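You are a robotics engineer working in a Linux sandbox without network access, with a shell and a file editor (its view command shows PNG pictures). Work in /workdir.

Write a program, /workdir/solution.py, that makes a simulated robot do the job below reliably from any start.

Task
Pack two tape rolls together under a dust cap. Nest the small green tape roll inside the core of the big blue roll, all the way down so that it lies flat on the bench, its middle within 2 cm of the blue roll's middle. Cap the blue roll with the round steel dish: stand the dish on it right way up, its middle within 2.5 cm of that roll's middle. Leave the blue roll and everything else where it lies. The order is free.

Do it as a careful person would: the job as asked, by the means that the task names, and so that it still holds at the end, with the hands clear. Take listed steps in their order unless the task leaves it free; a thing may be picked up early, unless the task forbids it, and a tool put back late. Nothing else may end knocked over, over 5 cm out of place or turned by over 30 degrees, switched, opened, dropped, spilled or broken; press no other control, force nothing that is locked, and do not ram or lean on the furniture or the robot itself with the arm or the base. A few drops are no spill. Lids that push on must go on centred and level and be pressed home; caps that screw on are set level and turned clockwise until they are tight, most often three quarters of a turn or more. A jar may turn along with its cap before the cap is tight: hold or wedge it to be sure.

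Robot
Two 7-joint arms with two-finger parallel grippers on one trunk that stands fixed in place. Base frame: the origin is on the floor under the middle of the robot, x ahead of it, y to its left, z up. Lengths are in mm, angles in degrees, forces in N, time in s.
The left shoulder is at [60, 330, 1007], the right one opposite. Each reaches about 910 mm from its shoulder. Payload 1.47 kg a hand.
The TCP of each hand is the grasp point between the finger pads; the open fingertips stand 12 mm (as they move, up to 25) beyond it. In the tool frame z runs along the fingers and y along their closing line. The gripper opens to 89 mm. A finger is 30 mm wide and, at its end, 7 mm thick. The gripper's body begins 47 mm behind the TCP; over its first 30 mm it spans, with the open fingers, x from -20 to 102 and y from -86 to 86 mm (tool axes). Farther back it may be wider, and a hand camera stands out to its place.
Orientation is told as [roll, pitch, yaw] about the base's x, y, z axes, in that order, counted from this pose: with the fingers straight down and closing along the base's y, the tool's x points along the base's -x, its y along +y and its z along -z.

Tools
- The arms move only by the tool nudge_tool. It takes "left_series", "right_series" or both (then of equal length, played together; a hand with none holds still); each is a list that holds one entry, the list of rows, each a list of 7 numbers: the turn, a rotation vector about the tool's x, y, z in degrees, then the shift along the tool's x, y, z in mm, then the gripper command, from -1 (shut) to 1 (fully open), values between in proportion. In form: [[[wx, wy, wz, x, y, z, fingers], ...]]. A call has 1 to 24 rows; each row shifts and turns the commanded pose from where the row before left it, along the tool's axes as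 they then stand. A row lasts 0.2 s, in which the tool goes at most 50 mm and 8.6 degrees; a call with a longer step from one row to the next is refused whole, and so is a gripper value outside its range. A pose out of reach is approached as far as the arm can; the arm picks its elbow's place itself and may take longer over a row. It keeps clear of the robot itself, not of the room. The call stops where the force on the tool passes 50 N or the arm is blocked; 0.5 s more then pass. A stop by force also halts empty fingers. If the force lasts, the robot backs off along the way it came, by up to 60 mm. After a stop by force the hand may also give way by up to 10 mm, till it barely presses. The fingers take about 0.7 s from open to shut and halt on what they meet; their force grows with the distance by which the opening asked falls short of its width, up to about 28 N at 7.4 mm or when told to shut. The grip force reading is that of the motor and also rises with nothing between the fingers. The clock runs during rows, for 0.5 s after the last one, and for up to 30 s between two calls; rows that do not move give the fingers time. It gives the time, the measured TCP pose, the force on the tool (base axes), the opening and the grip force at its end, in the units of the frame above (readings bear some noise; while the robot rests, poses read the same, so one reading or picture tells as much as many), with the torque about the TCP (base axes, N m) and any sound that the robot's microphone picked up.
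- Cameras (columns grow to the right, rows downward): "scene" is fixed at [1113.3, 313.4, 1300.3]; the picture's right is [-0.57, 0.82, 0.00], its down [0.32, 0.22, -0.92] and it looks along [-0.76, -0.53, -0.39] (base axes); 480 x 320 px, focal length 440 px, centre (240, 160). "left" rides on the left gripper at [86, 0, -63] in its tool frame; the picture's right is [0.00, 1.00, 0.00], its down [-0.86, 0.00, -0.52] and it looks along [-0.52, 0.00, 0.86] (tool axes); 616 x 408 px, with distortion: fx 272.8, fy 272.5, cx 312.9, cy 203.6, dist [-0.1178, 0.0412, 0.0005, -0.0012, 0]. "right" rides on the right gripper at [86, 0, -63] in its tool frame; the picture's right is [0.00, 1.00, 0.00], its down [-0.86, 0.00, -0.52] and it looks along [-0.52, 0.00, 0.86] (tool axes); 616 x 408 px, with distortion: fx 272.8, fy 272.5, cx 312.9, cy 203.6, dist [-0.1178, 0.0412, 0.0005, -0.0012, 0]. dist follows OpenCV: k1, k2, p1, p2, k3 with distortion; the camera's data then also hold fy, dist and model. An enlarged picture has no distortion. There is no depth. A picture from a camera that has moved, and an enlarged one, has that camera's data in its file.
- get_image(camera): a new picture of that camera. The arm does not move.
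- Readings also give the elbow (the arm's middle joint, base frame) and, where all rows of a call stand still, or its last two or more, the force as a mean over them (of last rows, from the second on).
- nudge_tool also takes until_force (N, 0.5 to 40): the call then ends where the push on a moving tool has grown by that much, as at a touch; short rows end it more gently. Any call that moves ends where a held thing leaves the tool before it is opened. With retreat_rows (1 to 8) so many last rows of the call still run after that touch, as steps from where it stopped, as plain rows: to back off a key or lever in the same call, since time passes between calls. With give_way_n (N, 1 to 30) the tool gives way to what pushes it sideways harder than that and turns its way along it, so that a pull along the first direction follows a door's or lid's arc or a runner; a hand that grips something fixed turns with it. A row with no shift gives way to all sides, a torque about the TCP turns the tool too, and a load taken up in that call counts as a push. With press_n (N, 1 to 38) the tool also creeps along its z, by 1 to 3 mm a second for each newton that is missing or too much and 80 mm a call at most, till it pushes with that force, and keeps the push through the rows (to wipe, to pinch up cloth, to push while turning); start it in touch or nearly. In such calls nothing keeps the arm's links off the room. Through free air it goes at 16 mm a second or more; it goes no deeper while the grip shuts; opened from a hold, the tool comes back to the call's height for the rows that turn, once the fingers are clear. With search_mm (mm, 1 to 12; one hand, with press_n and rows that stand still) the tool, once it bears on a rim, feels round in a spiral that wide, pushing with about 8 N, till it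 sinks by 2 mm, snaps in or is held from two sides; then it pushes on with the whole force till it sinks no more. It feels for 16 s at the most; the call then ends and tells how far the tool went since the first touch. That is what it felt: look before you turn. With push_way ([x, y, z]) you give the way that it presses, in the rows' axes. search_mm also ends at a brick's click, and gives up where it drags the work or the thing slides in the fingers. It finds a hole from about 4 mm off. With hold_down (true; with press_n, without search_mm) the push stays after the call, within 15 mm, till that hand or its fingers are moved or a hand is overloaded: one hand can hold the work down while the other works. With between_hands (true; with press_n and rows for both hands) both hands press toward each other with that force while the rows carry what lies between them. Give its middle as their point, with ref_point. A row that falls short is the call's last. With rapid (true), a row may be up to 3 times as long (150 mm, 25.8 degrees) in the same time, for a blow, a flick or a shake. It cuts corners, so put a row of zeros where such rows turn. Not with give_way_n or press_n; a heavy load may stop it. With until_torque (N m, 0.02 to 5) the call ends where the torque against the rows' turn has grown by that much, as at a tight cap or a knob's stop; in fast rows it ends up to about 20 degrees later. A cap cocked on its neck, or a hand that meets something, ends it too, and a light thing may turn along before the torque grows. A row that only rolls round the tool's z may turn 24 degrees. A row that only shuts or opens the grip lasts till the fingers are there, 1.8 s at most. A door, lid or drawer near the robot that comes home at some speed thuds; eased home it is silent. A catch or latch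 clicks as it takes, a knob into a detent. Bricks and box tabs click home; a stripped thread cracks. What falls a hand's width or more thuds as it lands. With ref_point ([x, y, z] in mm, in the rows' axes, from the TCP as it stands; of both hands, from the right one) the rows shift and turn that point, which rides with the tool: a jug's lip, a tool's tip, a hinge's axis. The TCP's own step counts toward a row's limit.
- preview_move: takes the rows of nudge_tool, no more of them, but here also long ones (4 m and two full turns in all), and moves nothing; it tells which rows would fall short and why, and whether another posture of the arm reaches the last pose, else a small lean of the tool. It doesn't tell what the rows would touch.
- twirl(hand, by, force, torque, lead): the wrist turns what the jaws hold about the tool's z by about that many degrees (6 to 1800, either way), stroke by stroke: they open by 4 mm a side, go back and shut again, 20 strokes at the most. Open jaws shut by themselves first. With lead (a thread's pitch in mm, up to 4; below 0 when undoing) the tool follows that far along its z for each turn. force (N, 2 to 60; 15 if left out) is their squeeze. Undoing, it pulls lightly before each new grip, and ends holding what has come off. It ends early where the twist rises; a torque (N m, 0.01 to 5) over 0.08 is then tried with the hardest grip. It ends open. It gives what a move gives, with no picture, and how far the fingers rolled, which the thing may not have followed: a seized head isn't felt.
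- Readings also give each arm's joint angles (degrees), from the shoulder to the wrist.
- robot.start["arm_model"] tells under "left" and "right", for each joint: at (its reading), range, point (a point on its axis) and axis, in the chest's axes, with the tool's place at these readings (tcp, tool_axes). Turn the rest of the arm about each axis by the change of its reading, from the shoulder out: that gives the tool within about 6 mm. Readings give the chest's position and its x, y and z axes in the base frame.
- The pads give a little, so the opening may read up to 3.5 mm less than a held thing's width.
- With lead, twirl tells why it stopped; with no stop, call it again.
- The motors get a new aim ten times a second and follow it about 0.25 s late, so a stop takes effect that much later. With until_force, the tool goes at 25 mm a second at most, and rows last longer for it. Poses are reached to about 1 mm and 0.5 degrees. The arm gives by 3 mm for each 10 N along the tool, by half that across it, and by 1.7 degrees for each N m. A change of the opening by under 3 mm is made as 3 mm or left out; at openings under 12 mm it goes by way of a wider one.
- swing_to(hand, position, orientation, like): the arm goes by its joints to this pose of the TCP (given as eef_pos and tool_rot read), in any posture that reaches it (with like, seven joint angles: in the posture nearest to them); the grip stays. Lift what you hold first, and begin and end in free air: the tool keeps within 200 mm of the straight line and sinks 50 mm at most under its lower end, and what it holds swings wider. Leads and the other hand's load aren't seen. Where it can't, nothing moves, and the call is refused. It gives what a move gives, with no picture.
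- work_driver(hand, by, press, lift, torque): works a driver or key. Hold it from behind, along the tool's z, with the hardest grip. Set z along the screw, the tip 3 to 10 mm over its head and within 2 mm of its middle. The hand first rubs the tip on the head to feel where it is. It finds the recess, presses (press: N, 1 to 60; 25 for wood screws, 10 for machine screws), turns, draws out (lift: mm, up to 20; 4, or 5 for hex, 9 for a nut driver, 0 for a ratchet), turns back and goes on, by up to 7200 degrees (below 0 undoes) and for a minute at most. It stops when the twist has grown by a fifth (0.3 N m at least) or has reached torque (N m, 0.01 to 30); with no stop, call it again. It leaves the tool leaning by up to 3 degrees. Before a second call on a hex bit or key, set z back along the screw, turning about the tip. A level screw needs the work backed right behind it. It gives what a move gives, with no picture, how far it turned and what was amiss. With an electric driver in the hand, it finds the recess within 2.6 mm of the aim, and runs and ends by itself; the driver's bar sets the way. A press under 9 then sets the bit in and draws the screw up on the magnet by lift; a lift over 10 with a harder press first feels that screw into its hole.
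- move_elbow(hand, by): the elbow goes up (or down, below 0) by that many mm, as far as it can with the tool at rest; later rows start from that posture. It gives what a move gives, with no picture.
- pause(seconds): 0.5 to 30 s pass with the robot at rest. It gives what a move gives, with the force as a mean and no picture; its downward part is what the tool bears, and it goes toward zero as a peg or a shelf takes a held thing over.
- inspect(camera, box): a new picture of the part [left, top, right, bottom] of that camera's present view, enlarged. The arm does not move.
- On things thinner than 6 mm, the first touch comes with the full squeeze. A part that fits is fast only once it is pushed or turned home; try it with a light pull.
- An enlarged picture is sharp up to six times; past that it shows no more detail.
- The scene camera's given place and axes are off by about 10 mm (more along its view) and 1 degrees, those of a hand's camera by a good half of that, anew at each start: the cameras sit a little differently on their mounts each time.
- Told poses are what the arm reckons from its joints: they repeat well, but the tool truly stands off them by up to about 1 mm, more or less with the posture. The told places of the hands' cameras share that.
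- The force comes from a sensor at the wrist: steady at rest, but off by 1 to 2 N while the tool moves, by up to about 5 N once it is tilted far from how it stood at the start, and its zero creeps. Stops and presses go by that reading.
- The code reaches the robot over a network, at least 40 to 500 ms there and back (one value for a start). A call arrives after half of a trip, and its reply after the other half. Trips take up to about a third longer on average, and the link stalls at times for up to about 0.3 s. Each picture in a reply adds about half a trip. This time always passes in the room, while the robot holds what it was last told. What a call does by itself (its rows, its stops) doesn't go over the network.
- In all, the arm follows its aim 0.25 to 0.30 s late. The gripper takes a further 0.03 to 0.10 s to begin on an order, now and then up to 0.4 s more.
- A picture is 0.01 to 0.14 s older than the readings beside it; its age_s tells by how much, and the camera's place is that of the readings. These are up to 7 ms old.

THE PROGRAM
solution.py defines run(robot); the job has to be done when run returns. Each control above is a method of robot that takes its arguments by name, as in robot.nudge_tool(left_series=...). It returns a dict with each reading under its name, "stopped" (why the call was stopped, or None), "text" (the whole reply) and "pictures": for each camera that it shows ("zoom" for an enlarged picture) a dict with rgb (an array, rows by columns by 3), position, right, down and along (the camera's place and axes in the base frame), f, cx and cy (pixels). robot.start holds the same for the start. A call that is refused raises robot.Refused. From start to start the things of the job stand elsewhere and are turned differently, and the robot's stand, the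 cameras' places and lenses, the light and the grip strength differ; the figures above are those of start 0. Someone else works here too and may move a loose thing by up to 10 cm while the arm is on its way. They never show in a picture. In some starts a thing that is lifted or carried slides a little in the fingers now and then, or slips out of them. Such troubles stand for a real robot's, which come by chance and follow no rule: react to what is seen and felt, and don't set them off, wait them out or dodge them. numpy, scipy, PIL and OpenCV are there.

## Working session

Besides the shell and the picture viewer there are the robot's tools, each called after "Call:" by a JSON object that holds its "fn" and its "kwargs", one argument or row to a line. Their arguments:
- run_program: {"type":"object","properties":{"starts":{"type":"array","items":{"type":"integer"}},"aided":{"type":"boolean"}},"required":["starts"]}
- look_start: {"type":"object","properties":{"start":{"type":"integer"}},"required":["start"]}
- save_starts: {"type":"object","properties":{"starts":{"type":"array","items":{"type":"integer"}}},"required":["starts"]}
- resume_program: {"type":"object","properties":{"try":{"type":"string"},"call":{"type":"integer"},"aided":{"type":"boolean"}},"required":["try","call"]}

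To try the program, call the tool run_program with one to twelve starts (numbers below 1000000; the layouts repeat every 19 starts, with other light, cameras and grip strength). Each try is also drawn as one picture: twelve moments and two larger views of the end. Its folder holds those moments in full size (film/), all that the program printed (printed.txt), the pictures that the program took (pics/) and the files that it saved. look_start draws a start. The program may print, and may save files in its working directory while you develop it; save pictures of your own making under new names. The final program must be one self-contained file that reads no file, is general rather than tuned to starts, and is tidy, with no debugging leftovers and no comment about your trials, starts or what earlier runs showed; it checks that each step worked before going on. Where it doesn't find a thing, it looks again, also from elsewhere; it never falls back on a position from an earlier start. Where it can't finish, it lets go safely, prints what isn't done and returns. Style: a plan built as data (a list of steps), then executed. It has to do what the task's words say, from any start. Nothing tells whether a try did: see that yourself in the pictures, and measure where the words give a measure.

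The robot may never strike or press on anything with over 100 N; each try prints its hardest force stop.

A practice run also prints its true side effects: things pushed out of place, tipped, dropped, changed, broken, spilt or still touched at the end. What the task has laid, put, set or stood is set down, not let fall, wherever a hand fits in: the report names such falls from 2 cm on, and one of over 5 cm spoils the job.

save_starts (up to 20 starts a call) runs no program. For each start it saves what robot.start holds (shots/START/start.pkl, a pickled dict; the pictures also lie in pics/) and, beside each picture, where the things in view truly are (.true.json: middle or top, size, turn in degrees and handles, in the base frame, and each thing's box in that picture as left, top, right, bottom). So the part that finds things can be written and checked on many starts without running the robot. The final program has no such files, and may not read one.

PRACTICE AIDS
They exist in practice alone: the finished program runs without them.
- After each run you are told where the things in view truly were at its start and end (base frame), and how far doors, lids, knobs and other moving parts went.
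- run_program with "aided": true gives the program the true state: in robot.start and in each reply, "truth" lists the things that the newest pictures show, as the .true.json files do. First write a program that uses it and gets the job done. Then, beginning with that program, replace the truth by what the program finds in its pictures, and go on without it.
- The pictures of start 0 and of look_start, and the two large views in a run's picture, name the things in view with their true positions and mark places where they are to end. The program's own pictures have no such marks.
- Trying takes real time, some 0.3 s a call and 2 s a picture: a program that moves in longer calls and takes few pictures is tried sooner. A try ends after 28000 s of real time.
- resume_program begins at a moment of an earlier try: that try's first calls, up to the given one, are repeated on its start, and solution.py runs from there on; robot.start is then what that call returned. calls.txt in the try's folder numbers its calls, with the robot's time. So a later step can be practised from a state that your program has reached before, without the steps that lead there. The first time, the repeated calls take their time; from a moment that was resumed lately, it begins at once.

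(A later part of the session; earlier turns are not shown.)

View /tmp/m2.png

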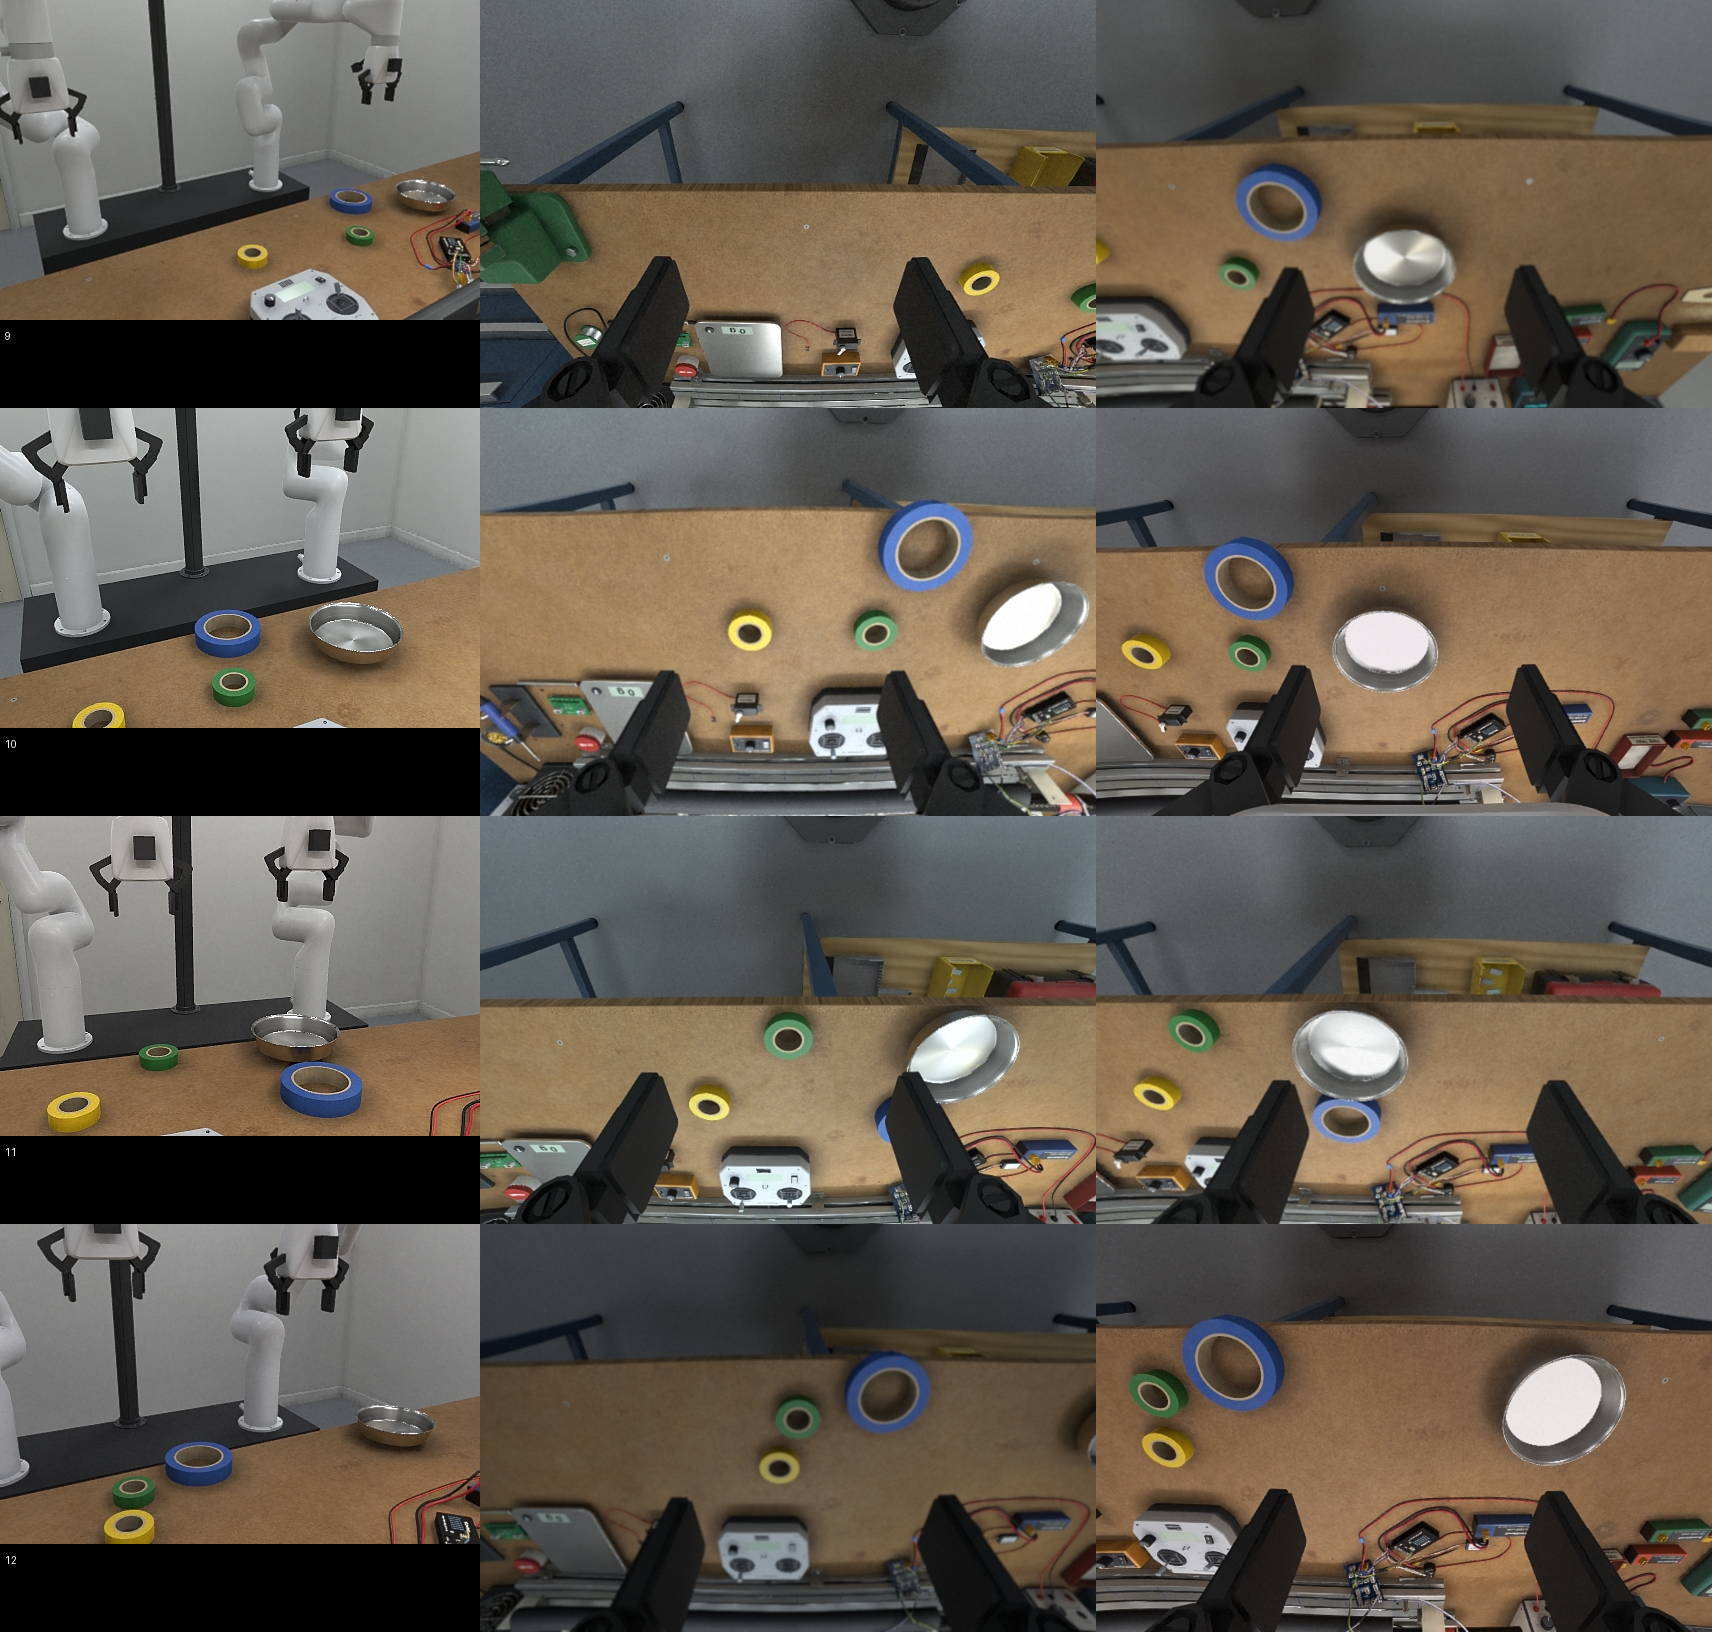

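View /tmp/m3.png

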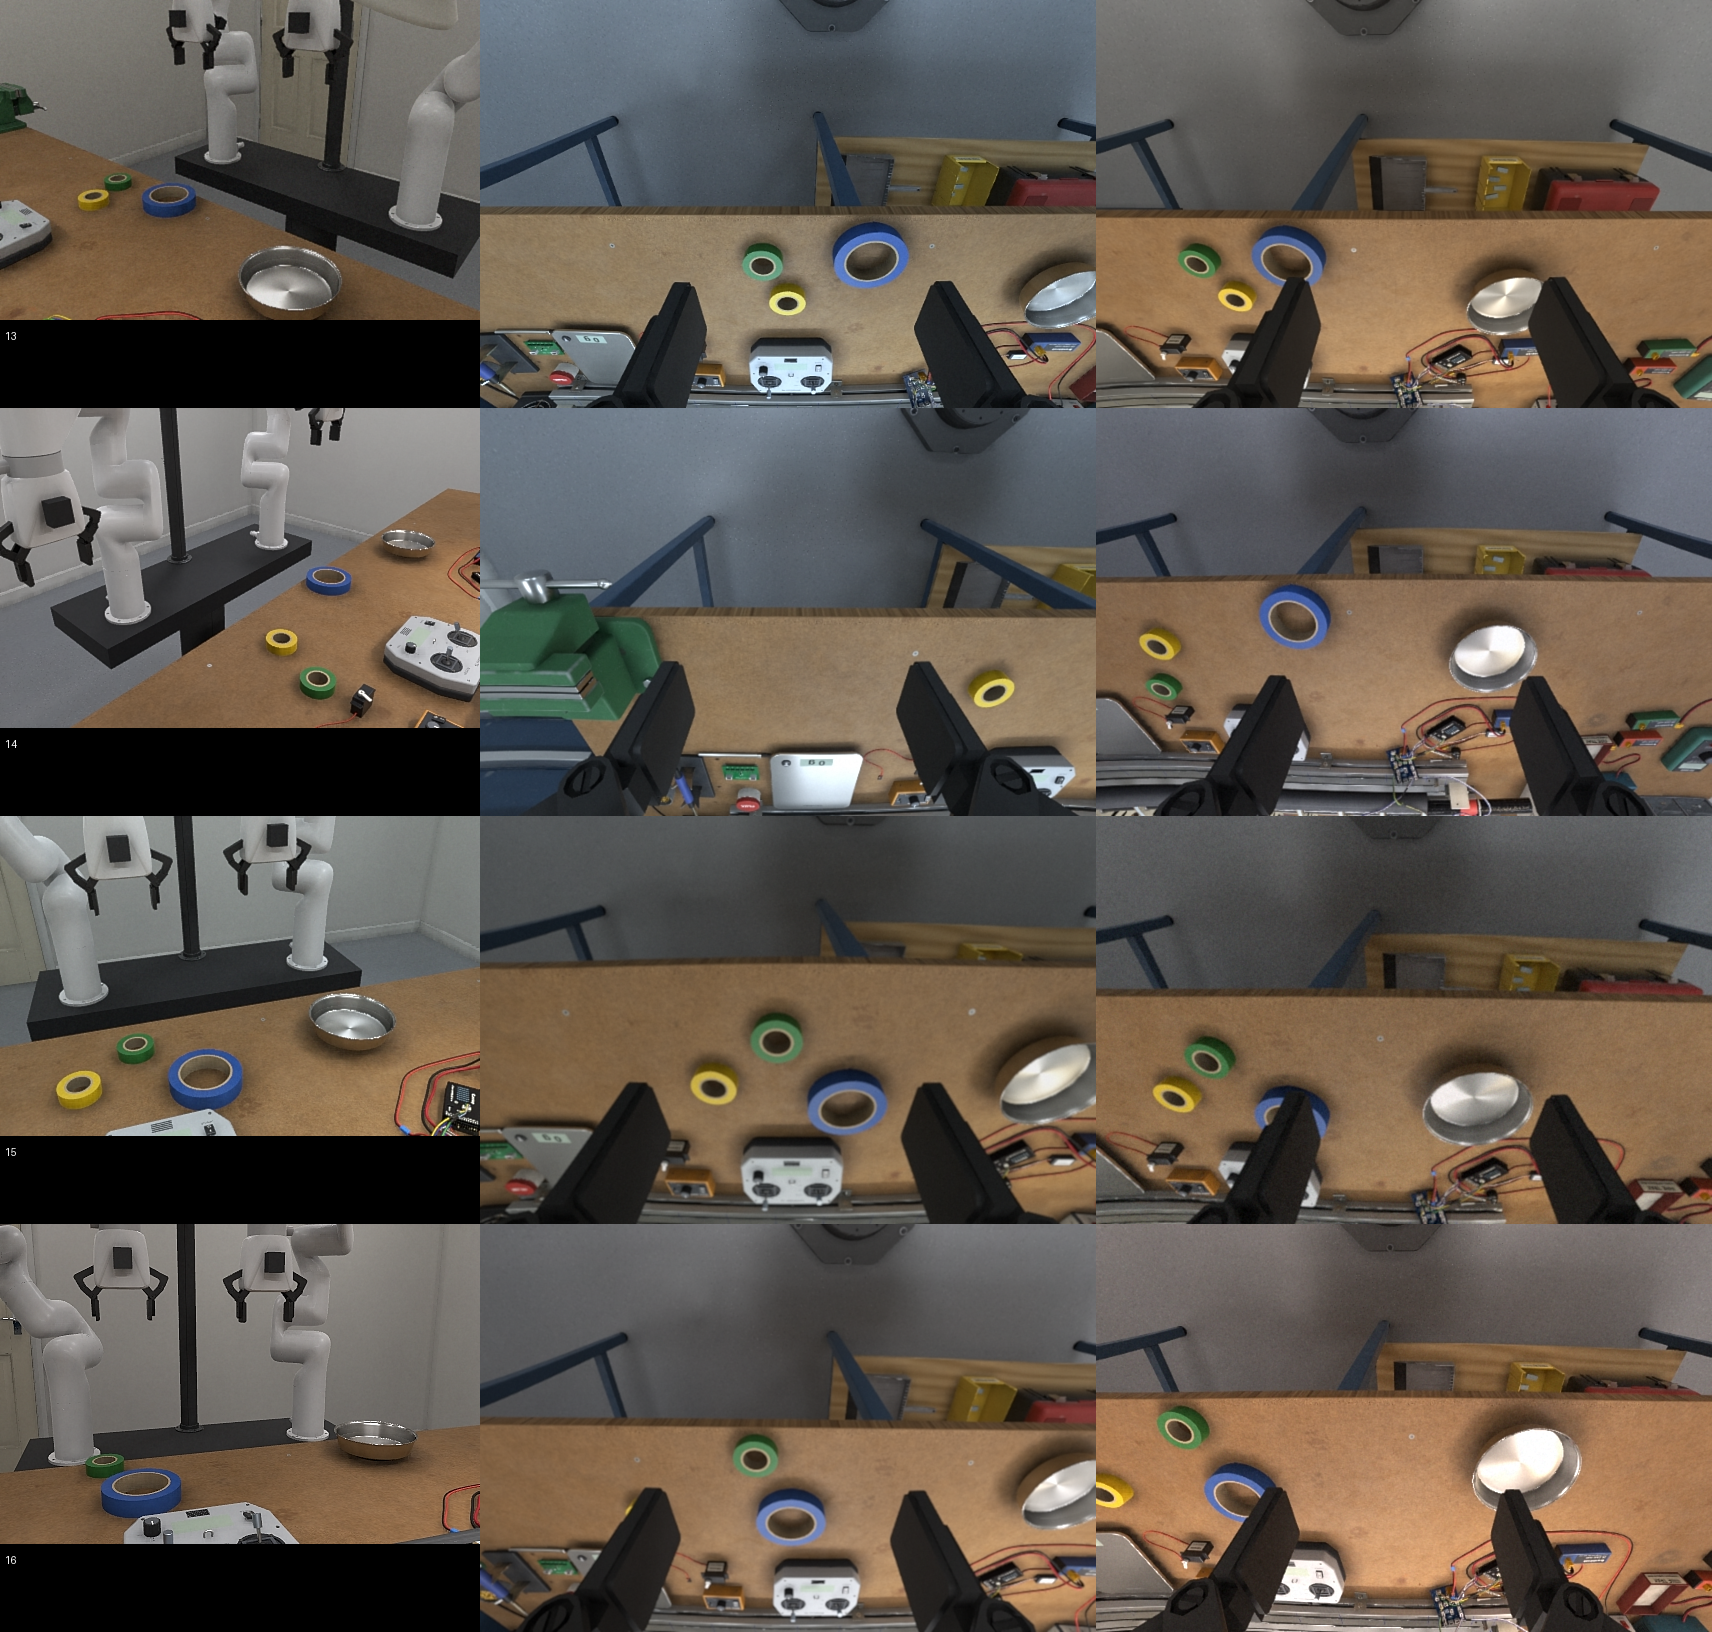

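```bash
cd /workdir; mkdir -p dev; cat > dev/lib0.py <<'E'
import numpy as np, pickle, math
from scipy.spatial.transform import Rotation as Rot
R0=np.diag([-1.,1,-1])
def rot(rpy): return Rot.from_euler('xyz',rpy,degrees=True).as_matrix()@R0
class B:
    def __init__(s,robot):
        s.r=robot; s.last=robot.start; s.grip={'left':1.,'right':1.}; s.log=[]
    def pose(s,h): return np.array(s.last[h+'_eef_pos']),rot(s.last[h+'_tool_rot'])
    def rows(s,h,p,R,g,step=40,ast=8):
        p0,Ra=s.pose(h); p=np.array(p,float)
        rv=Rot.from_matrix(Ra.T@R).as_rotvec()
        n=max(1,math.ceil(np.linalg.norm(p-p0)/step),math.ceil(np.degrees(np.linalg.norm(rv))/ast))
        out=[]
        for i in range(n):
            Ri=Ra@Rot.from_rotvec(rv*i/n).as_matrix()
            out.append([*map(float,np.degrees(rv)/n),*map(float,Ri.T@(p-p0)/n),g])
        return out
    def call(s,h,rows,**k):
        s.last=s.r.nudge_tool(**{h+'_series':[rows]},**k); s.note(h); return s.last
    def note(s,h):
        l=s.last
        print('t',l['t'],h,l[h+'_eef_pos'],l[h+'_tool_rot'],'F',l[h+'_contact_force'],'M',l[h+'_moment'],'open',l[h+'_opening'],l[h+'_gripper_force'],'J',l[h+'_joint angles'],'stop',l['stopped'],list(l.get('pictures',{})))
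    def move(s,h,p,R,g=None,step=40,ast=8,**k):
        if g is not None: s.grip[h]=g
        rows=s.rows(h,p,R,s.grip[h],step,ast)
        while rows:
            s.call(h,rows[:24],**k); rows=rows[24:]
            if s.last['stopped']: break
        return s.last
    def fingers(s,h,mm,n=1):
        s.grip[h]=float(np.clip(mm/89*2-1,-1,1)); return s.call(h,[[0,0,0,0,0,0,s.grip[h]]]*n)
    def keep(s,name,rep): s.log.append((name,rep)); pickle.dump(s.log,open('log.pkl','wb'))
E
cat dev/lib0.py > solution.py; cat >> solution.py <<'E'
def run(robot):
    b=B(robot); print(robot.start['truth'])
    h='right'
    b.move(h,[522,-286,960],rot([0,0,0])); print(b.last['text']); print({k:type(v) for k,v in b.last.items()})
    r=robot.get_image(camera=h); print(r['text']); print(list(r)); b.keep('g',r)
    r=robot.inspect(camera=h,box=[213,100,413,300]); print(r['text']); b.keep('gz',r); print({k:(v if k!='rgb' else v.shape) for k,v in r['pictures']['zoom'].items()})
    b.fingers(h,62); 
    r=robot.inspect(camera=h,box=[158,160,468,408]); b.keep('fz',r);print({k:(v if k!='rgb' else v.shape) for k,v in r['pictures']['zoom'].items()})
    b.fingers(h,89)
    b.move(h,[661,-270,980],rot([0,0,0]))
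    r=robot.inspect(camera=h,box=[190,90,436,320]); b.keep('bz',r)
    b.move(h,[661,-270,980],rot([0,0,-90]))
    r=robot.inspect(camera=h,box=[190,90,436,320]); b.keep('bz2',r)
    r=robot.preview_move(right_series=[b.rows(h,[630,100,900],rot([0,0,-40]),1,step=100,ast=30)]); print(r)
    r=robot.preview_move(right_series=[b.rows(h,[630,-200,900],rot([0,0,60]),1,step=100,ast=30)]); print(r)
    h='left'
    b.move(h,[600,59,1030],rot([0,0,0]))
    r=robot.inspect(camera=h,box=[190,90,436,320]); b.keep('dz',r)
    r=robot.inspect(camera='scene',box=[225,225,345,320]); b.keep('dscene',r)
    b.move(h,[500,59,950],rot([0,-35,0]))
    r=robot.get_image(camera=h); b.keep('dside',r)
    b.move(h,[500,200,950],rot([0,0,0]))
    for o in (89,75,62,30,0):
        b.fingers(h,o)
        b.move(h,[530,200,895],rot([0,0,0]))
        b.move(h,[530,200,860],rot([0,0,0]),step=2,until_force=3)
        print(b.last['text'][:300])
        b.last=robot.pause(seconds=0.5); b.note(h)
        b.move(h,[530,200,900],rot([0,0,0]))
E
```

```text
(no output)
```

Call:
{"fn": "run_program", "kwargs": {
  "starts": [0],
  "aided": true
}}

```text
start 0: the program ran to its end; ended at 50 s after 43 calls; force stops 0; side effects: none; picture: runs/002_start0/film.png
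truly, at the start (base frame, mm): insulating tape middle [522.0, -286.0, 869.0], turned 16.0 degrees; bench front top [620.0, 175.0, 860.0], turned -90.0 degrees; parts dish middle [630.0, 59.0, 881.0], turned -1.0 degrees; masking tape middle [661.0, -270.0, 872.0], turned -90.0 degrees; insulating tape middle [660.0, -398.0, 869.0], turned -90.0 degrees
truly, at the end (base frame, mm): insulating tape middle [522.0, -286.0, 869.0], turned 16.0 degrees; bench front top [620.0, 175.0, 860.0], turned -90.0 degrees; parts dish middle [630.0, 59.0, 881.0], turned -1.0 degrees; masking tape middle [661.0, -270.0, 872.0], turned -90.0 degrees; insulating tape middle [660.0, -398.0, 869.0], turned -90.0 degrees; aileron trim knob middle [832.0, -205.0, 910.0], turned to -0.0 degrees (shut -90.0, open 90.0); servo horn middle [819.0, -362.0, 901.0], turned to 20.0 degrees (shut -62.0, open 62.0); black test servo middle [815.0, -350.0, 879.0], turned -90.0 degrees; aileron stick middle [892.0, -196.0, 925.0], turned to 0.0 degrees (shut 0.0, open 25.0); test servo lead middle [814.0, -432.0, 861.0]; transmitter switch middle [829.0, -95.0, 905.0], turned to -12.0 degrees (shut -12.0, open 12.0); radio transmitter middle [886.0, -150.0, 885.0], turned -90.0 degrees; flap lever middle [879.0, -104.0, 922.0], turned to -25.0 degrees (shut -25.0, open 25.0); tester switch middle [923.0, -321.0, 889.0], turned to -12.0 degrees (shut -12.0, open 12.0); tester knob middle [923.0, -352.0, 894.0], turned to -0.0 degrees (shut -120.0, open 120.0); test servo plug middle [883.0, -425.0, 861.0], turned -37.0 degrees
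truly, parts that move: servo horn turns from -62 (shut) to 62 (open) degrees: 20 at the start, 20 to 20 on the way, 20 at the end; aileron trim knob turns from -90 (shut) to 90 (open) degrees: -0 at the start, -0 to -0 on the way, -0 at the end; transmitter switch turns from -12 (shut) to 12 (open) degrees: -12 at the start, -12 to -12 on the way, -12 at the end; aileron stick turns from 0 (shut) to 25 (open) degrees: 0 at the start, 0 to 0 on the way, 0 at the end; flap lever turns from -25 (shut) to 25 (open) degrees: -25 at the start, -25 to -25 on the way, -25 at the end; tester switch turns from -12 (shut) to 12 (open) degrees: -12 at the start, -12 to -12 on the way, -12 at the end; tester knob turns from -120 (shut) to 120 (open) degrees: -0 at the start, -0 to -0 on the way, -0 at the end; bench scale tare button slides from 0 (shut) to 2 (open) mm: -0 at the start, -0 to -0 on the way, -0 at the end
[0.0, 0.0, 0.0] M [0.01, -0.01, 0.0] open 30.0 0.0 J [23.6, 7.7, -8.6, 119.2, 1.8, 53.2, -165.7] stop None []
t 39.3 left [529.5, 199.4, 894.9] [0.4, -0.1, -0.2] F [0.0, 0.0, 0.1] M [0.0, 0.0, 0.0] open 30.0 0.1 J [23.8, 8.1, -8.4, 119.7, 1.0, 52.3, -165.3] stop None []
t 41.5 left [529.6, 199.5, 884.8] [0.0, -0.2, -0.2] F [-0.5, 0.1, 0.5] M [-0.01, -0.02, 0.0] open 30.0 0.0 J [23.5, 8.9, -8.2, 120.6, 1.6, 50.5, -165.8] stop stopped in row 8 (left hand): the force on the tool changed by as much as was asked; the commanded pose now lies on the row's line, as far along as the tool got []
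t: 41.5
left_eef_pos: [529.6, 199.5, 884.8]
left_tool_rot: [0.0, -0.2, -0.2]
left_contact_force: [-0.5, 0.1, 0.5]
left_moment: [-0.01, -0.02, 0.0]
left_opening: 30.0
left_gripper_force: 0.0
left_joint angles: [23.5, 8.9, -8.2, 120.6, 1.6, 50.5, -165.8]
left_elbow: [150.9, 298.1, 1289.0]
right_eef_po
t 42.6 left [529.6, 199.5, 884.8] [0.0, -0.3, -0.2] F [-0.3, 0.1, 0.2] M [-0.01, -0.03, 0.0] open 30.0 0.2 J [23.5, 8.8, -8.2, 120.6, 1.5, 50.4, -165.8] stop None []
t 43.5 left [529.5, 200.1, 899.3] [-0.3, 0.2, 0.3] F [0.1, 0.0, 0.0] M [0.0, 0.01, 0.0] open 30.0 0.0 J [23.3, 7.8, -8.2, 119.3, 1.8, 53.1, -165.6] stop None []
t 44.8 left [529.6, 199.9, 899.4] [0.1, 0.4, 0.3] F [-0.1, -0.3, 0.0] M [0.04, -0.02, 0.0] open 0.0 22.4 J [23.4, 8.0, -8.2, 118.8, 1.4, 53.7, -165.2] stop None []
t 45.7 left [530.9, 200.6, 896.0] [-0.3, 0.1, -0.2] F [0.0, 0.0, 0.1] M [-0.01, 0.0, 0.01] open 0.0 23.4 J [23.1, 8.2, -8.2, 119.3, 1.8, 52.7, -166.2] stop None []
t 47.9 left [530.9, 200.2, 884.2] [0.0, -0.2, -0.2] F [-0.3, 0.1, 0.5] M [-0.01, -0.01, 0.01] open 0.0 22.4 J [23.2, 9.1, -8.0, 120.4, 1.5, 50.4, -165.9] stop stopped in row 8 (left hand): the force on the tool changed by as much as was asked; the commanded pose now lies on the row's line, as far along as the tool got []
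t: 47.9
left_eef_pos: [530.9, 200.2, 884.2]
left_tool_rot: [0.0, -0.2, -0.2]
left_contact_force: [-0.3, 0.1, 0.5]
left_moment: [-0.01, -0.01, 0.01]
left_opening: 0.0
left_gripper_force: 22.4
left_joint angles: [23.2, 9.1, -8.0, 120.4, 1.5, 50.4, -165.9]
left_elbow: [152.1, 298.0, 1288.0]
right_eef_p
t 49.0 left [530.9, 200.2, 884.2] [0.0, -0.3, -0.2] F [-0.1, 0.0, 0.2] M [0.0, -0.01, 0.0] open 0.0 22.3 J [23.2, 9.0, -8.0, 120.4, 1.5, 50.4, -165.9] stop None []
t 49.8 left [529.9, 200.5, 899.5] [-0.3, 0.2, 0.3] F [0.0, -0.1, 0.1] M [0.0, -0.01, 0.0] open 0.0 22.6 J [23.0, 7.8, -7.9, 119.2, 1.7, 53.2, -165.6] stop None []
```

```bash
cd /workdir; ls runs/002_start0 runs/002_start0/pics; cut -c1-330 runs/002_start0/printed.txt | grep -v -E '^(left|right)_|^chest' | head -60
```

```text
runs/002_start0:
calls.txt
film
film.png
log.pkl
pics
printed.txt
solution.py

runs/002_start0/pics:
000_left.json
000_left.png
000_right.json
000_right.png
000_scene.json
000_scene.png
002_right.json
002_right.png
003_zoom.json
003_zoom.png
005_zoom.json
005_zoom.png
009_zoom.json
009_zoom.png
011_zoom.json
011_zoom.png
016_zoom.json
016_zoom.png
017_zoom.json
017_zoom.png
019_left.json
019_left.png
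[{'name': 'insulating tape', 'centre': [522.0, -286.0, 869.0], 'size': [62.0, 62.0, 19.0], 'yaw': 16.0, 'tilt': 0, 'foot_top_z': [860.0, 879.0]}, {'name': 'bench front', 'top': [620.0, 175.0, 860.0], 'size': [1800.0, 230.0], 'yaw': -90.0}, {'name': 'parts dish', 'centre': [630.0, 59.0, 881.0], 'size': [150.0, 146.0, 42.0], 'yaw'
t 2.1 right [521.8, -285.8, 959.9] [0.0, 0.2, 0.1] F [0.1, 0.6, 0.2] M [-0.07, 0.01, 0.0] open 88.8 0.0 J [102.0, -34.9, -82.9, 116.4, -36.4, 72.6, -147.0] stop None []
t: 2.1
right joints allow a turn about the tool's z of: [340.0, -40.0]
{'stopped': <class 'NoneType'>, 'text': <class 'str'>, 't': <class 'float'>, 'left_eef_pos': <class 'list'>, 'left_tool_rot': <class 'list'>, 'left_contact_force': <class 'list'>, 'left_moment': <class 'list'>, 'left_opening': <class 'float'>, 'left_gripper_force': <class 'float'>, 'left_joint angles': <class 'list'>, 'left_elbo
taken
['stopped', 'text', 'taken', 'truth', 'pictures']
1.99 times; it has an f, cx and cy of its own
{'position': array([ 435.3, -285.9, 1023.7]), 'right': array([-5.0e-04,  1.0e+00,  2.4e-03]), 'down': array([ 0.856 , -0.0009,  0.5171]), 'along': array([ 0.5171,  0.0023, -0.8559]), 'f': 541.8, 'cx': 307.3, 'cy': 213.0, 'age_s': 0.091, 'rgb': (411, 616, 3)}
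t 3.7 right [522.0, -286.1, 959.9] [0.1, -0.1, 0.0] F [-0.2, 0.2, 0.1] M [-0.03, -0.03, 0.0] open 62.0 0.0 J [101.6, -35.0, -82.7, 116.7, -36.6, 72.3, -146.8] stop None []
{'position': array([ 435.3, -286. , 1023.6]), 'right': array([1.0e-04, 1.0e+00, 2.6e-03]), 'down': array([ 0.8554, -0.0014,  0.5179]), 'along': array([ 0.5179,  0.0022, -0.8554]), 'f': 418.8, 'cx': 306.8, 'cy': 69.8, 'age_s': 0.084, 'rgb': (411, 616, 3)}
t 4.9 right [522.0, -286.1, 959.9] [0.1, -0.1, 0.0] F [-0.1, 0.3, 0.0] M [-0.05, -0.01, 0.0] open 88.8 0.0 J [101.6, -35.0, -82.7, 116.7, -36.6, 72.3, -146.8] stop None []
t 6.4 right [660.9, -269.3, 979.3] [0.2, 0.2, 0.1] F [0.2, 0.0, -0.1] M [0.01, 0.03, 0.01] open 88.8 0.0 J [142.2, -46.2, -109.8, 76.8, -42.7, 85.5, -151.2] stop None []
t 9.6 right [660.9, -270.4, 982.5] [0.0, -0.2, -90.2] F [-0.1, 0.4, -0.2] M [-0.06, -0.01, 0.0] open 88.8 0.1 J [148.0, -37.8, -123.9, 77.7, -31.3, 80.5, -66.5] stop None []
{'stopped': None, 'text': 'right hand would fall short: row 3, 4 (row 3: joint 1 at its end (1 is at the shoulder); short by 12.0 mm and 2.0 degrees; no clear posture reaches the last pose from here; it does with the tool turned by [12.0, -10.0, 0.0] degrees about the base axes)', 'right hand would fall short': 'row 3, 4 (row 3:
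{'stopped': None, 'text': 'right hand would fall short: row 6 (row 6: joint 7 at its end (1 is at the shoulder); short by 10.0 mm and 13.0 degrees; another posture of the arm reaches the last pose)', 'right hand would fall short': 'row 6 (row 6: joint 7 at its end (1 is at the shoulder); short by 10.0 mm and 13.0 degrees; anothe
t 12.3 left [599.5, 59.4, 1029.5] [0.1, 0.1, 0.0] F [0.0, -0.2, -0.4] M [0.02, 0.0, 0.01] open 88.8 0.1 J [24.3, 26.6, 3.4, 71.1, -1.5, 82.4, -152.5] stop None []
t 14.3 left [500.5, 58.4, 950.8] [0.0, -35.4, 0.0] F [0.2, 0.5, 0.3] M [-0.07, 0.03, -0.04] open 88.8 0.1 J [30.1, -4.0, 5.2, 134.4, -46.3, 27.1, -106.9] stop None []
t 16.3 left [499.5, 200.0, 949.5] [-0.2, 0.4, -0.2] F [-0.3, 0.4, -0.3] M [-0.06, -0.04, 0.0] open 88.8 0.0 J [26.1, -0.8, -9.7, 120.8, 0.2, 60.4, -163.9] stop None []
t 17.2 left [499.6, 200.0, 949.4] [-0.2, 0.4, -0.1] F [0.0, 0.0, 0.1] M [0.0, -0.01, 0.0] open 88.8 0.2 J [26.1, -0.8, -9.7, 120.8, 0.1, 60.3, -163.8] stop None []
t 18.3 left [530.6, 200.2, 896.0] [0.1, -0.1, 0.3] F [0.3, 0.0, 0.2] M [-0.01, 0.02, 0.0] open 88.8 0.1 J [25.0, 8.2, -9.8, 119.4, 1.6, 52.4, -165.4] stop None []
t 21.7 left [530.5, 200.4, 872.0] [0.1, -0.1, -0.3] F [-0.1, 0.1, 0.6] M [0.0, 0.01, 0.0] open 88.8 0.1 J [24.6, 10.2, -9.4, 121.1, 2.1, 48.8, -166.3] stop stopped in row 14 (left hand): the force on the tool changed by as much as was asked; the commanded pose now lies on the row's line, as far along as the tool got []
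t: 21.7
t 22.9 left [530.5, 200.4, 872.1] [0.1, -0.1, -0.2] F [-0.2, -0.2, 0.3] M [0.02, -0.01, 0.0] open 88.8 0.0 J [24.6, 10.2, -9.4, 121.1, 2.0, 48.8, -166.3] stop None []
t 23.7 left [529.9, 199.9, 900.5] [-0.2, 0.1, 0.3] F [-0.2, -0.2, 0.0] M [0.03, -0.04, 0.01] open 88.8 0.1 J [24.4, 7.7, -9.3, 119.2, 1.9, 53.3, -165.7] stop None []
t 24.8 left [530.1, 200.0, 900.6] [-0.2, 0.1, 0.3] F [-0.1, -0.2, -0.1] M [0.03, -0.03, -0.01] open 74.8 0.0 J [24.4, 7.8, -9.3, 119.1, 1.9, 53.3, -165.7] stop None []
t 25.7 left [530.2, 199.8, 894.3] [-0.2, 0.1, -0.2] F [0.0, -0.2, 0.0] M [0.03, -0.01, 0.0] open 74.8 0.1 J [24.3, 8.4, -9.2, 119.5, 2.0, 52.4, -166.3] stop None []
t 28.6 left [530.2, 199.6, 877.3] [0.1, -0.1, -0.2] F [-0.1, 0.2, 0.8] M [0.0, 0.01, 0.0] open 74.8 0.0 J [24.2, 9.7, -9.0, 120.8, 1.9, 49.5, -166.1] stop stopped in row 11 (left hand): the force on the tool changed by as much as was asked; the commanded pose now lies on the row's line, as far along as the tool got []
t: 28.6
t 29.7 left [530.2, 199.5, 877.3] [0.1, -0.1, -0.2] F [-0.1, 0.2, 0.5] M [-0.02, 0.01, -0.01] open 74.8 0.0 J [24.2, 9.7, -9.0, 120.9, 1.8, 49.4, -166.1] stop None []
t 30.6 left [529.1, 200.4, 899.6] [0.1, 0.0, 0.3] F [0.0, -0.1, 0.0] M [0.01, 0.01, 0.0] open 74.8 0.0 J [24.1, 7.6, -8.9, 119.4, 1.3, 53.1, -165.2] stop None []
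t 31.6 left [529.4, 200.3, 899.9] [0.1, 0.0, 0.3] F [0.0, 0.1, 0.0] M [-0.01, -0.01, 0.0] open 62.0 0.1 J [24.1, 7.6, -8.9, 119.4, 1.3, 53.1, -165.3] stop None []
t 32.5 left [530.3, 199.3, 894.9] [0.1, 0.0, -0.3] F [0.0, 0.0, 0.1] M [-0.01, -0.01, 0.01] open 62.0 0.0 J [24.1, 8.3, -8.8, 119.5, 1.5, 52.3, -165.8] stop None []
t 35.2 left [530.2, 199.8, 880.5] [0.1, 0.0, -0.3] F [0.0, 0.1, 0.5] M [-0.01, 0.01, 0.0] open 62.0 0.0 J [23.8, 9.5, -8.6, 120.5, 1.7, 50.2, -166.0] stop stopped in row 10 (left hand): the force on the tool changed by as much as was asked; the commanded pose now lies on the row's line, as far along as the tool got []
t: 35.2
t 36.3 left [530.2, 199.8, 880.5] [0.1, 0.0, -0.3] F [-0.1, 0.0, 0.3] M [0.0, 0.0, 0.0] open 62.0 0.0 J [23.8, 9.5, -8.6, 120.5, 1.7, 50.2, -166.0] stop None []
t 37.2 left [530.0, 200.6, 900.1] [-0.3, 0.1, 0.3] F [-0.1, 0.2, -0.4] M [-0.03, -0.02, -0.01] open 62.0 0.1 J [23.6, 7.7, -8.6, 119.2, 1.8, 53.2, -165.7] stop None []
t 38.5 left [530.3, 200.5, 900.3] [-0.3, 0.1, 0.3] F [0.0, 0.0, 0.0] M [0.01, -0.01, 0.0] open 30.0 0.0 J [23.6, 7.7, -8.6, 119.2, 1.8, 53.2, -165.7] stop None []
t 39.3 left [529.5, 199.4, 894.9] [0.4, -0.1, -0.2] F [0.0, 0.0, 0.1] M [0.0, 0.0, 0.0] open 30.0 0.1 J [23.8, 8.1, -8.4, 119.7, 1.0, 52.3, -165.3] stop None []
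t 41.5 left [529.6, 199.5, 884.8] [0.0, -0.2, -0.2] F [-0.5, 0.1, 0.5] M [-0.01, -0.02, 0.0] open 30.0 0.0 J [23.5, 8.9, -8.2, 120.6, 1.6, 50.5, -165.8] stop stopped in row 8 (left hand): the force on the tool changed by as much as was asked; the commanded pose now lies on the row's line, as far along as the tool got []
t: 41.5
t 42.6 left [529.6, 199.5, 884.8] [0.0, -0.3, -0.2] F [-0.3, 0.1, 0.2] M [-0.01, -0.03, 0.0] open 30.0 0.2 J [23.5, 8.8, -8.2, 120.6, 1.5, 50.4, -165.8] stop None []
t 43.5 left [529.5, 200.1, 899.3] [-0.3, 0.2, 0.3] F [0.1, 0.0, 0.0] M [0.0, 0.01, 0.0] open 30.0 0.0 J [23.3, 7.8, -8.2, 119.3, 1.8, 53.1, -165.6] stop None []
t 44.8 left [529.6, 199.9, 899.4] [0.1, 0.4, 0.3] F [-0.1, -0.3, 0.0] M [0.04, -0.02, 0.0] open 0.0 22.4 J [23.4, 8.0, -8.2, 118.8, 1.4, 53.7, -165.2] stop None []
t 45.7 left [530.9, 200.6, 896.0] [-0.3, 0.1, -0.2] F [0.0, 0.0, 0.1] M [-0.01, 0.0, 0.01] open 0.0 23.4 J [23.1, 8.2, -8.2, 119.3, 1.8, 52.7, -166.2] stop None []
t 47.9 left [530.9, 200.2, 884.2] [0.0, -0.2, -0.2] F [-0.3, 0.1, 0.5] M [-0.01, -0.01, 0.01] open 0.0 22.4 J [23.2, 9.1, -8.0, 120.4, 1.5, 50.4, -165.9] stop stopped in row 8 (left hand): the force on the tool changed by as much as was asked; the commanded pose now lies on the row's line, as far along as the tool got []
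t: 47.9
t 49.0 left [530.9, 200.2, 884.2] [0.0, -0.3, -0.2] F [-0.1, 0.0, 0.2] M [0.0, -0.01, 0.0] open 0.0 22.3 J [23.2, 9.0, -8.0, 120.4, 1.5, 50.4, -165.9] stop None []
t 49.8 left [529.9, 200.5, 899.5] [-0.3, 0.2, 0.3] F [0.0, -0.1, 0.1] M [0.0, -0.01, 0.0] open 0.0 22.6 J [23.0, 7.8, -7.9, 119.2, 1.7, 53.2, -165.6] stop None []
```

```bash
cd /workdir; cat > /tmp/grid.py <<'E'
import sys
from PIL import Image
out=sys.argv[1]; cols=int(sys.argv[2]); fs=sys.argv[3:]
ims=[Image.open(f).convert('RGB') for f in fs]
w=max(i.width for i in ims); h=max(i.height for i in ims)
im=Image.new('RGB',(w*cols,h*((len(ims)+cols-1)//cols)))
for k,i in enumerate(ims): im.paste(i,((k%cols)*w,(k//cols)*h))
im.save(out)
E
cd runs/002_start0/pics; python3 /tmp/grid.py /tmp/a.png 3 002_right.png 003_zoom.png 005_zoom.png 009_zoom.png 011_zoom.png 016_zoom.png 017_zoom.png 019_left.png; cat ../calls.txt | head -20; cat 003_zoom.json; grep -n "would fall" ../printed.txt | cut -c1-900
```

```text
1 2.1 s nudge_tool
2 2.2 s get_image
3 2.3 s inspect
4 3.7 s nudge_tool
5 3.8 s inspect
6 4.9 s nudge_tool
7 6.4 s nudge_tool
8 6.5 s inspect
9 9.6 s nudge_tool
10 9.7 s inspect
11 9.9 s preview_move
12 10.1 s preview_move
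13 12.3 s nudge_tool
14 12.4 s inspect
15 12.6 s inspect
16 14.3 s nudge_tool
17 14.4 s get_image
18 16.3 s nudge_tool
19 17.2 s nudge_tool
20 18.3 s nudge_tool
{"position": [435.3, -285.9, 1023.7], "right": [-0.0005, 1.0, 0.0024], "down": [0.856, -0.0009, 0.5171], "along": [0.5171, 0.0023, -0.8559], "f": 541.8, "cx": 307.3, "cy": 213.0, "age_s": 0.091}33:{'stopped': None, 'text': 'right hand would fall short: row 3, 4 (row 3: joint 1 at its end (1 is at the shoulder); short by 12.0 mm and 2.0 degrees; no clear posture reaches the last pose from here; it does with the tool turned by [12.0, -10.0, 0.0] degrees about the base axes)', 'right hand would fall short': 'row 3, 4 (row 3: joint 1 at its end (1 is at the shoulder); short by 12.0 mm and 2.0 degrees; no clear posture reaches the last pose from here; it does with the tool turned by [12.0, -10.0, 0.0] degrees about the base axes)', 'truth': [{'name': 'insulating tape', 'centre': [522.0, -286.0, 869.0], 'size': [62.0, 62.0, 19.0], 'yaw': 16.0, 'tilt': 0, 'foot_top_z': [860.0, 879.0]}, {'name': 'bench front', 'top': [620.0, 175.0, 860.0], 'size': [1800.0, 230.0], 'yaw': -90.0}, {'name': 'parts dish', 'centre': [630.0, 59.0, 881.0], 'size': [150.0, 146.0, 42.0], 'yaw': -1.0, 'tilt': 0,
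34:{'stopped': None, 'text': 'right hand would fall short: row 6 (row 6: joint 7 at its end (1 is at the shoulder); short by 10.0 mm and 13.0 degrees; another posture of the arm reaches the last pose)', 'right hand would fall short': 'row 6 (row 6: joint 7 at its end (1 is at the shoulder); short by 10.0 mm and 13.0 degrees; another posture of the arm reaches the last pose)', 'truth': [{'name': 'insulating tape', 'centre': [522.0, -286.0, 869.0], 'size': [62.0, 62.0, 19.0], 'yaw': 16.0, 'tilt': 0, 'foot_top_z': [860.0, 879.0]}, {'name': 'bench front', 'top': [620.0, 175.0, 860.0], 'size': [1800.0, 230.0], 'yaw': -90.0}, {'name': 'parts dish', 'centre': [630.0, 59.0, 881.0], 'size': [150.0, 146.0, 42.0], 'yaw': -1.0, 'tilt': 0, 'foot_top_z': [860.0, 902.0]}, {'name': 'masking tape', 'centre': [661.0, -270.0, 872.0], 'size': [112.0, 112.0, 25.0], 'yaw': -90.0, 'tilt': 0, 'foot_top_z': [860
```

View /tmp/a.png

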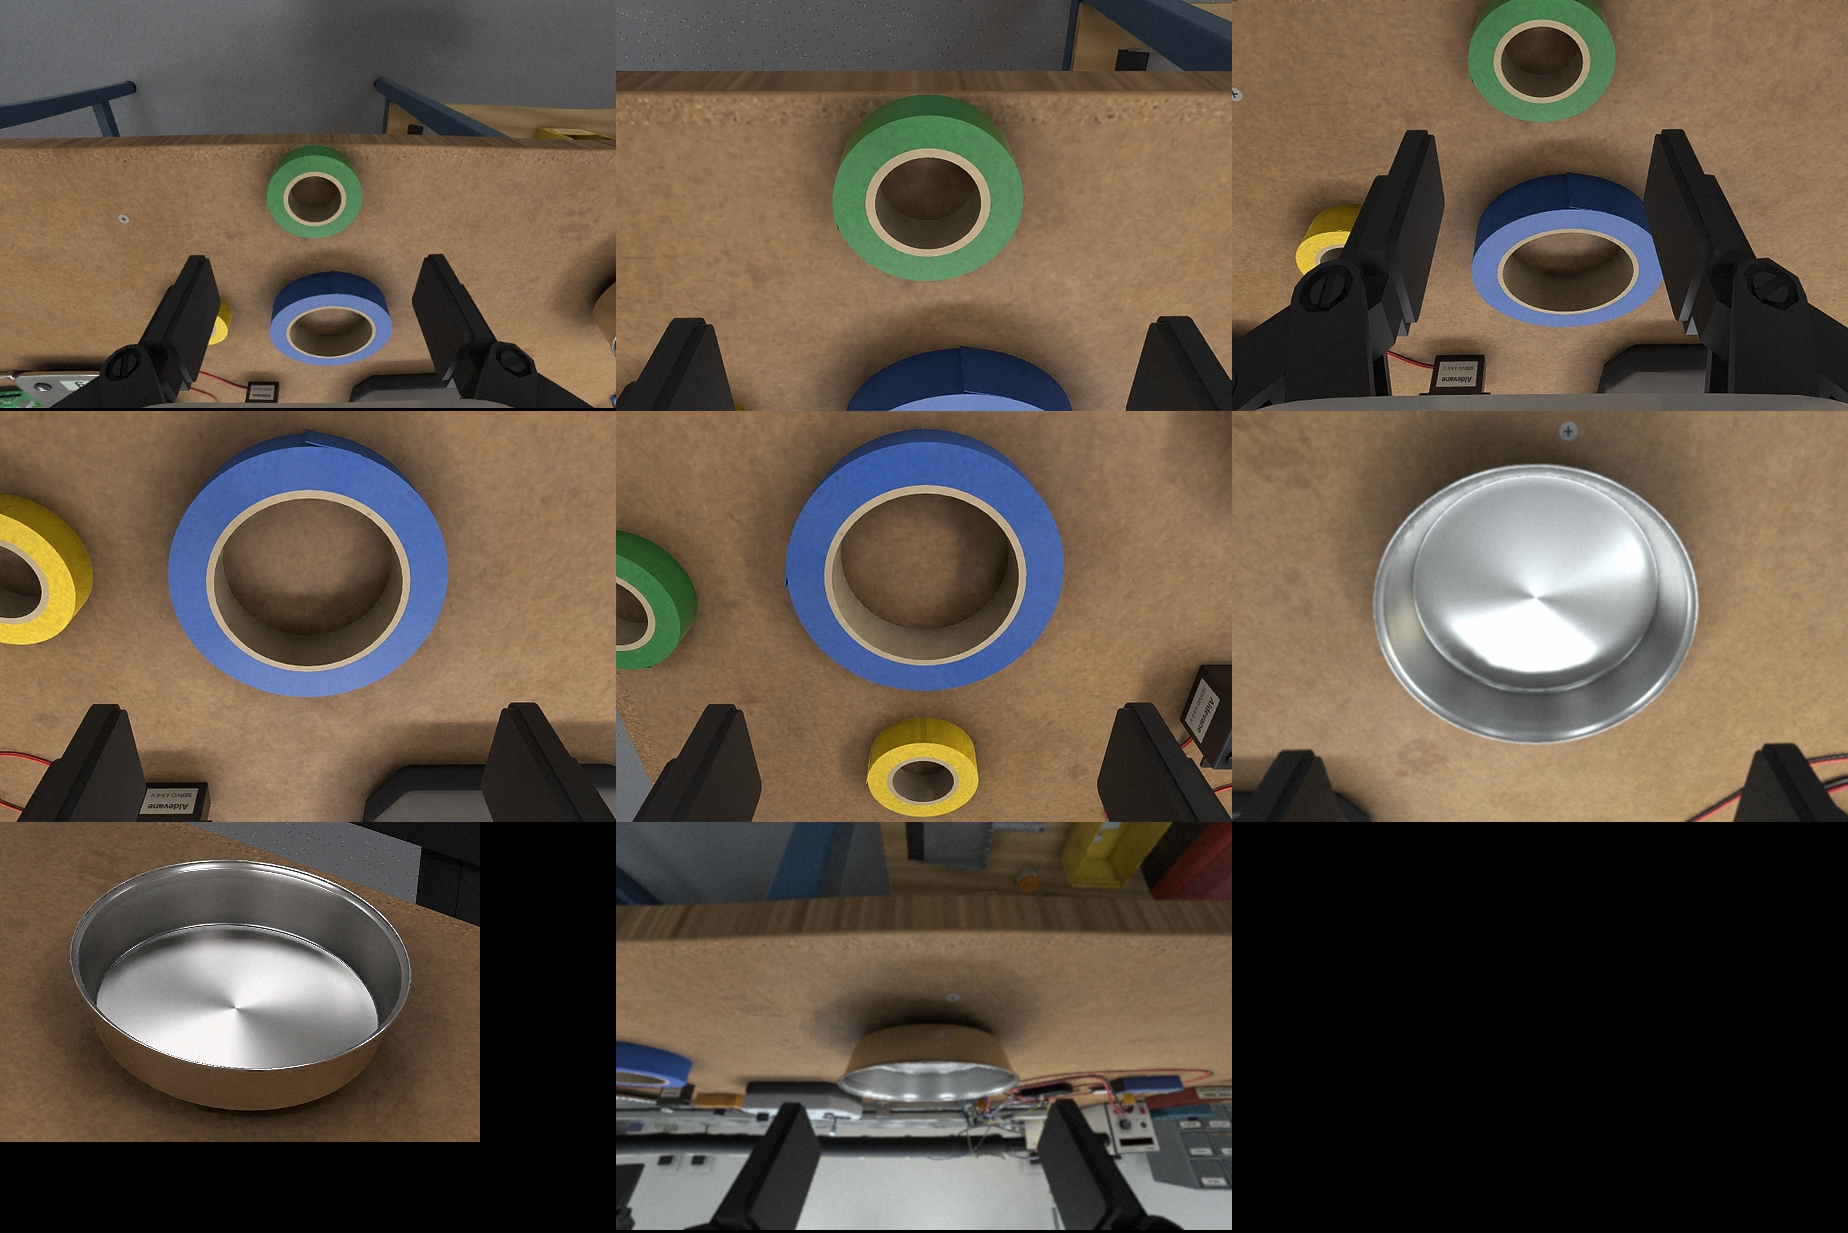

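```bash
cd /workdir; cat > dev/meas.py <<'E'
import pickle, numpy as np, cv2
log=dict(pickle.load(open('runs/002_start0/log.pkl','rb')))
def proj(p,P):
    d=P-p['position']; z=d@p['along']; x=d@p['right']/z; y=d@p['down']/z
    if 'dist' in p:
        k1,k2,p1,p2,k3=p['dist']; r=x*x+y*y; k=1+k1*r+k2*r*r
        x,y=x*k+2*p1*x*y+p2*(r+2*x*x),y*k+p1*(r+2*y*y)+2*p2*x*y
    return p['f']*x+p['cx'],p.get('fy',p['f'])*y+p['cy']
def ortho(p,c,z,half,res):
    a=np.arange(-half,half,res); X,Y=np.meshgrid(a+c[0],a+c[1],indexing='ij')
    u,v=proj(p,np.stack([X,Y,0*X+z],-1))
    return cv2.remap(p['rgb'],u.astype('f')-.5,v.astype('f')-.5,cv2.INTER_LINEAR)
def circ(P):
    A=np.c_[2*P,np.ones(len(P))]; s=np.linalg.lstsq(A,(P**2).sum(1),rcond=None)[0]; return s[:2],np.sqrt(s[2]+s[0]**2+s[1]**2)
for name,c,z,ch in (('gz',(522,-286),879,1),('bz',(661,-270),885,2),('bz2',(661,-270),885,2)):
    p=log[name]['pictures']['zoom']; o=ortho(p,c,z,70,.1).astype(float)
    m=(o[...,ch]>o[...,0]*1.1).astype('uint8')
    cs,hh=cv2.findContours(m,cv2.RETR_CCOMP,cv2.CHAIN_APPROX_NONE)
    inner=max([k for k,q in zip(cs,hh[0]) if q[3]>=0],key=cv2.contourArea)[:,0,::-1]*.1-70
    cc,r=circ(inner); print(name,'centre off',cc,'core outer r',r)
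    for ang in (0,45,90,180,270,315):
        rr=np.arange(10,65,.1); pts=(cc+rr[:,None]*[np.cos(np.radians(ang)),np.sin(np.radians(ang))]+70)/.1
        v=o[pts[:,0].astype(int),pts[:,1].astype(int)]
        g=np.linalg.norm(v[4:]-v[:-4],axis=1)
        from scipy.signal import find_peaks
        k,_=find_peaks(g,height=18,distance=12); print('  ',ang,np.round(rr[k+2],1))
p=log['dz']['pictures']['zoom']
outs=[]
for z in (902,862):
    o=ortho(p,(630,59),z,90,.25); 
    for r in (55,60,65,70,75):
        for a in range(0,360,10): cv2.circle(o,(int(360+r*4*np.cos(np.radians(a))),int(360+r*4*np.sin(np.radians(a)))),1,(255,0,0),-1)
    outs.append(o)
cv2.imwrite('/tmp/a.png',np.hstack(outs)[...,::-1])
E
python3 dev/meas.py
```

```text
gz centre off [-1.8996223  1.9565379] core outer r 19.368792169291904
   0 [16.3 19.5 29.4 62.6]
   45 [16.5 19.4 29.3]
   90 [16.5 19.3 29.4]
   180 [16.5 19.4 29.4 35.4 60.1]
   270 [16.3 19.2 29.4 64.3]
   315 [16.4 19.4 29.3]
bz centre off [-0.90058841  1.27300269] core outer r 39.25565335503716
   0 [36.3 39.6 53.6]
   45 [36.4 39.3 53.4]
   90 [29.4 36.3 39.4 53.4]
   180 [36.4 39.2 53.  54.6 58.9 64.3]
   270 [29.8 36.3 39.  53.4]
   315 [36.3 39.3 53.7]
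bz2 centre off [0.18742616 1.32815124] core outer r 39.079073962246405
   0 [36.2 39.3 53.3]
   45 [36.4 39.3 53.6]
   90 [36.3 39.2 53.4 57.4 62.8]
   180 [29.6 36.2 39.  53.7 54.9]
   270 [36.1 38.8 53.5]
   315 [22.5 36.2 39.1 53.2]
```

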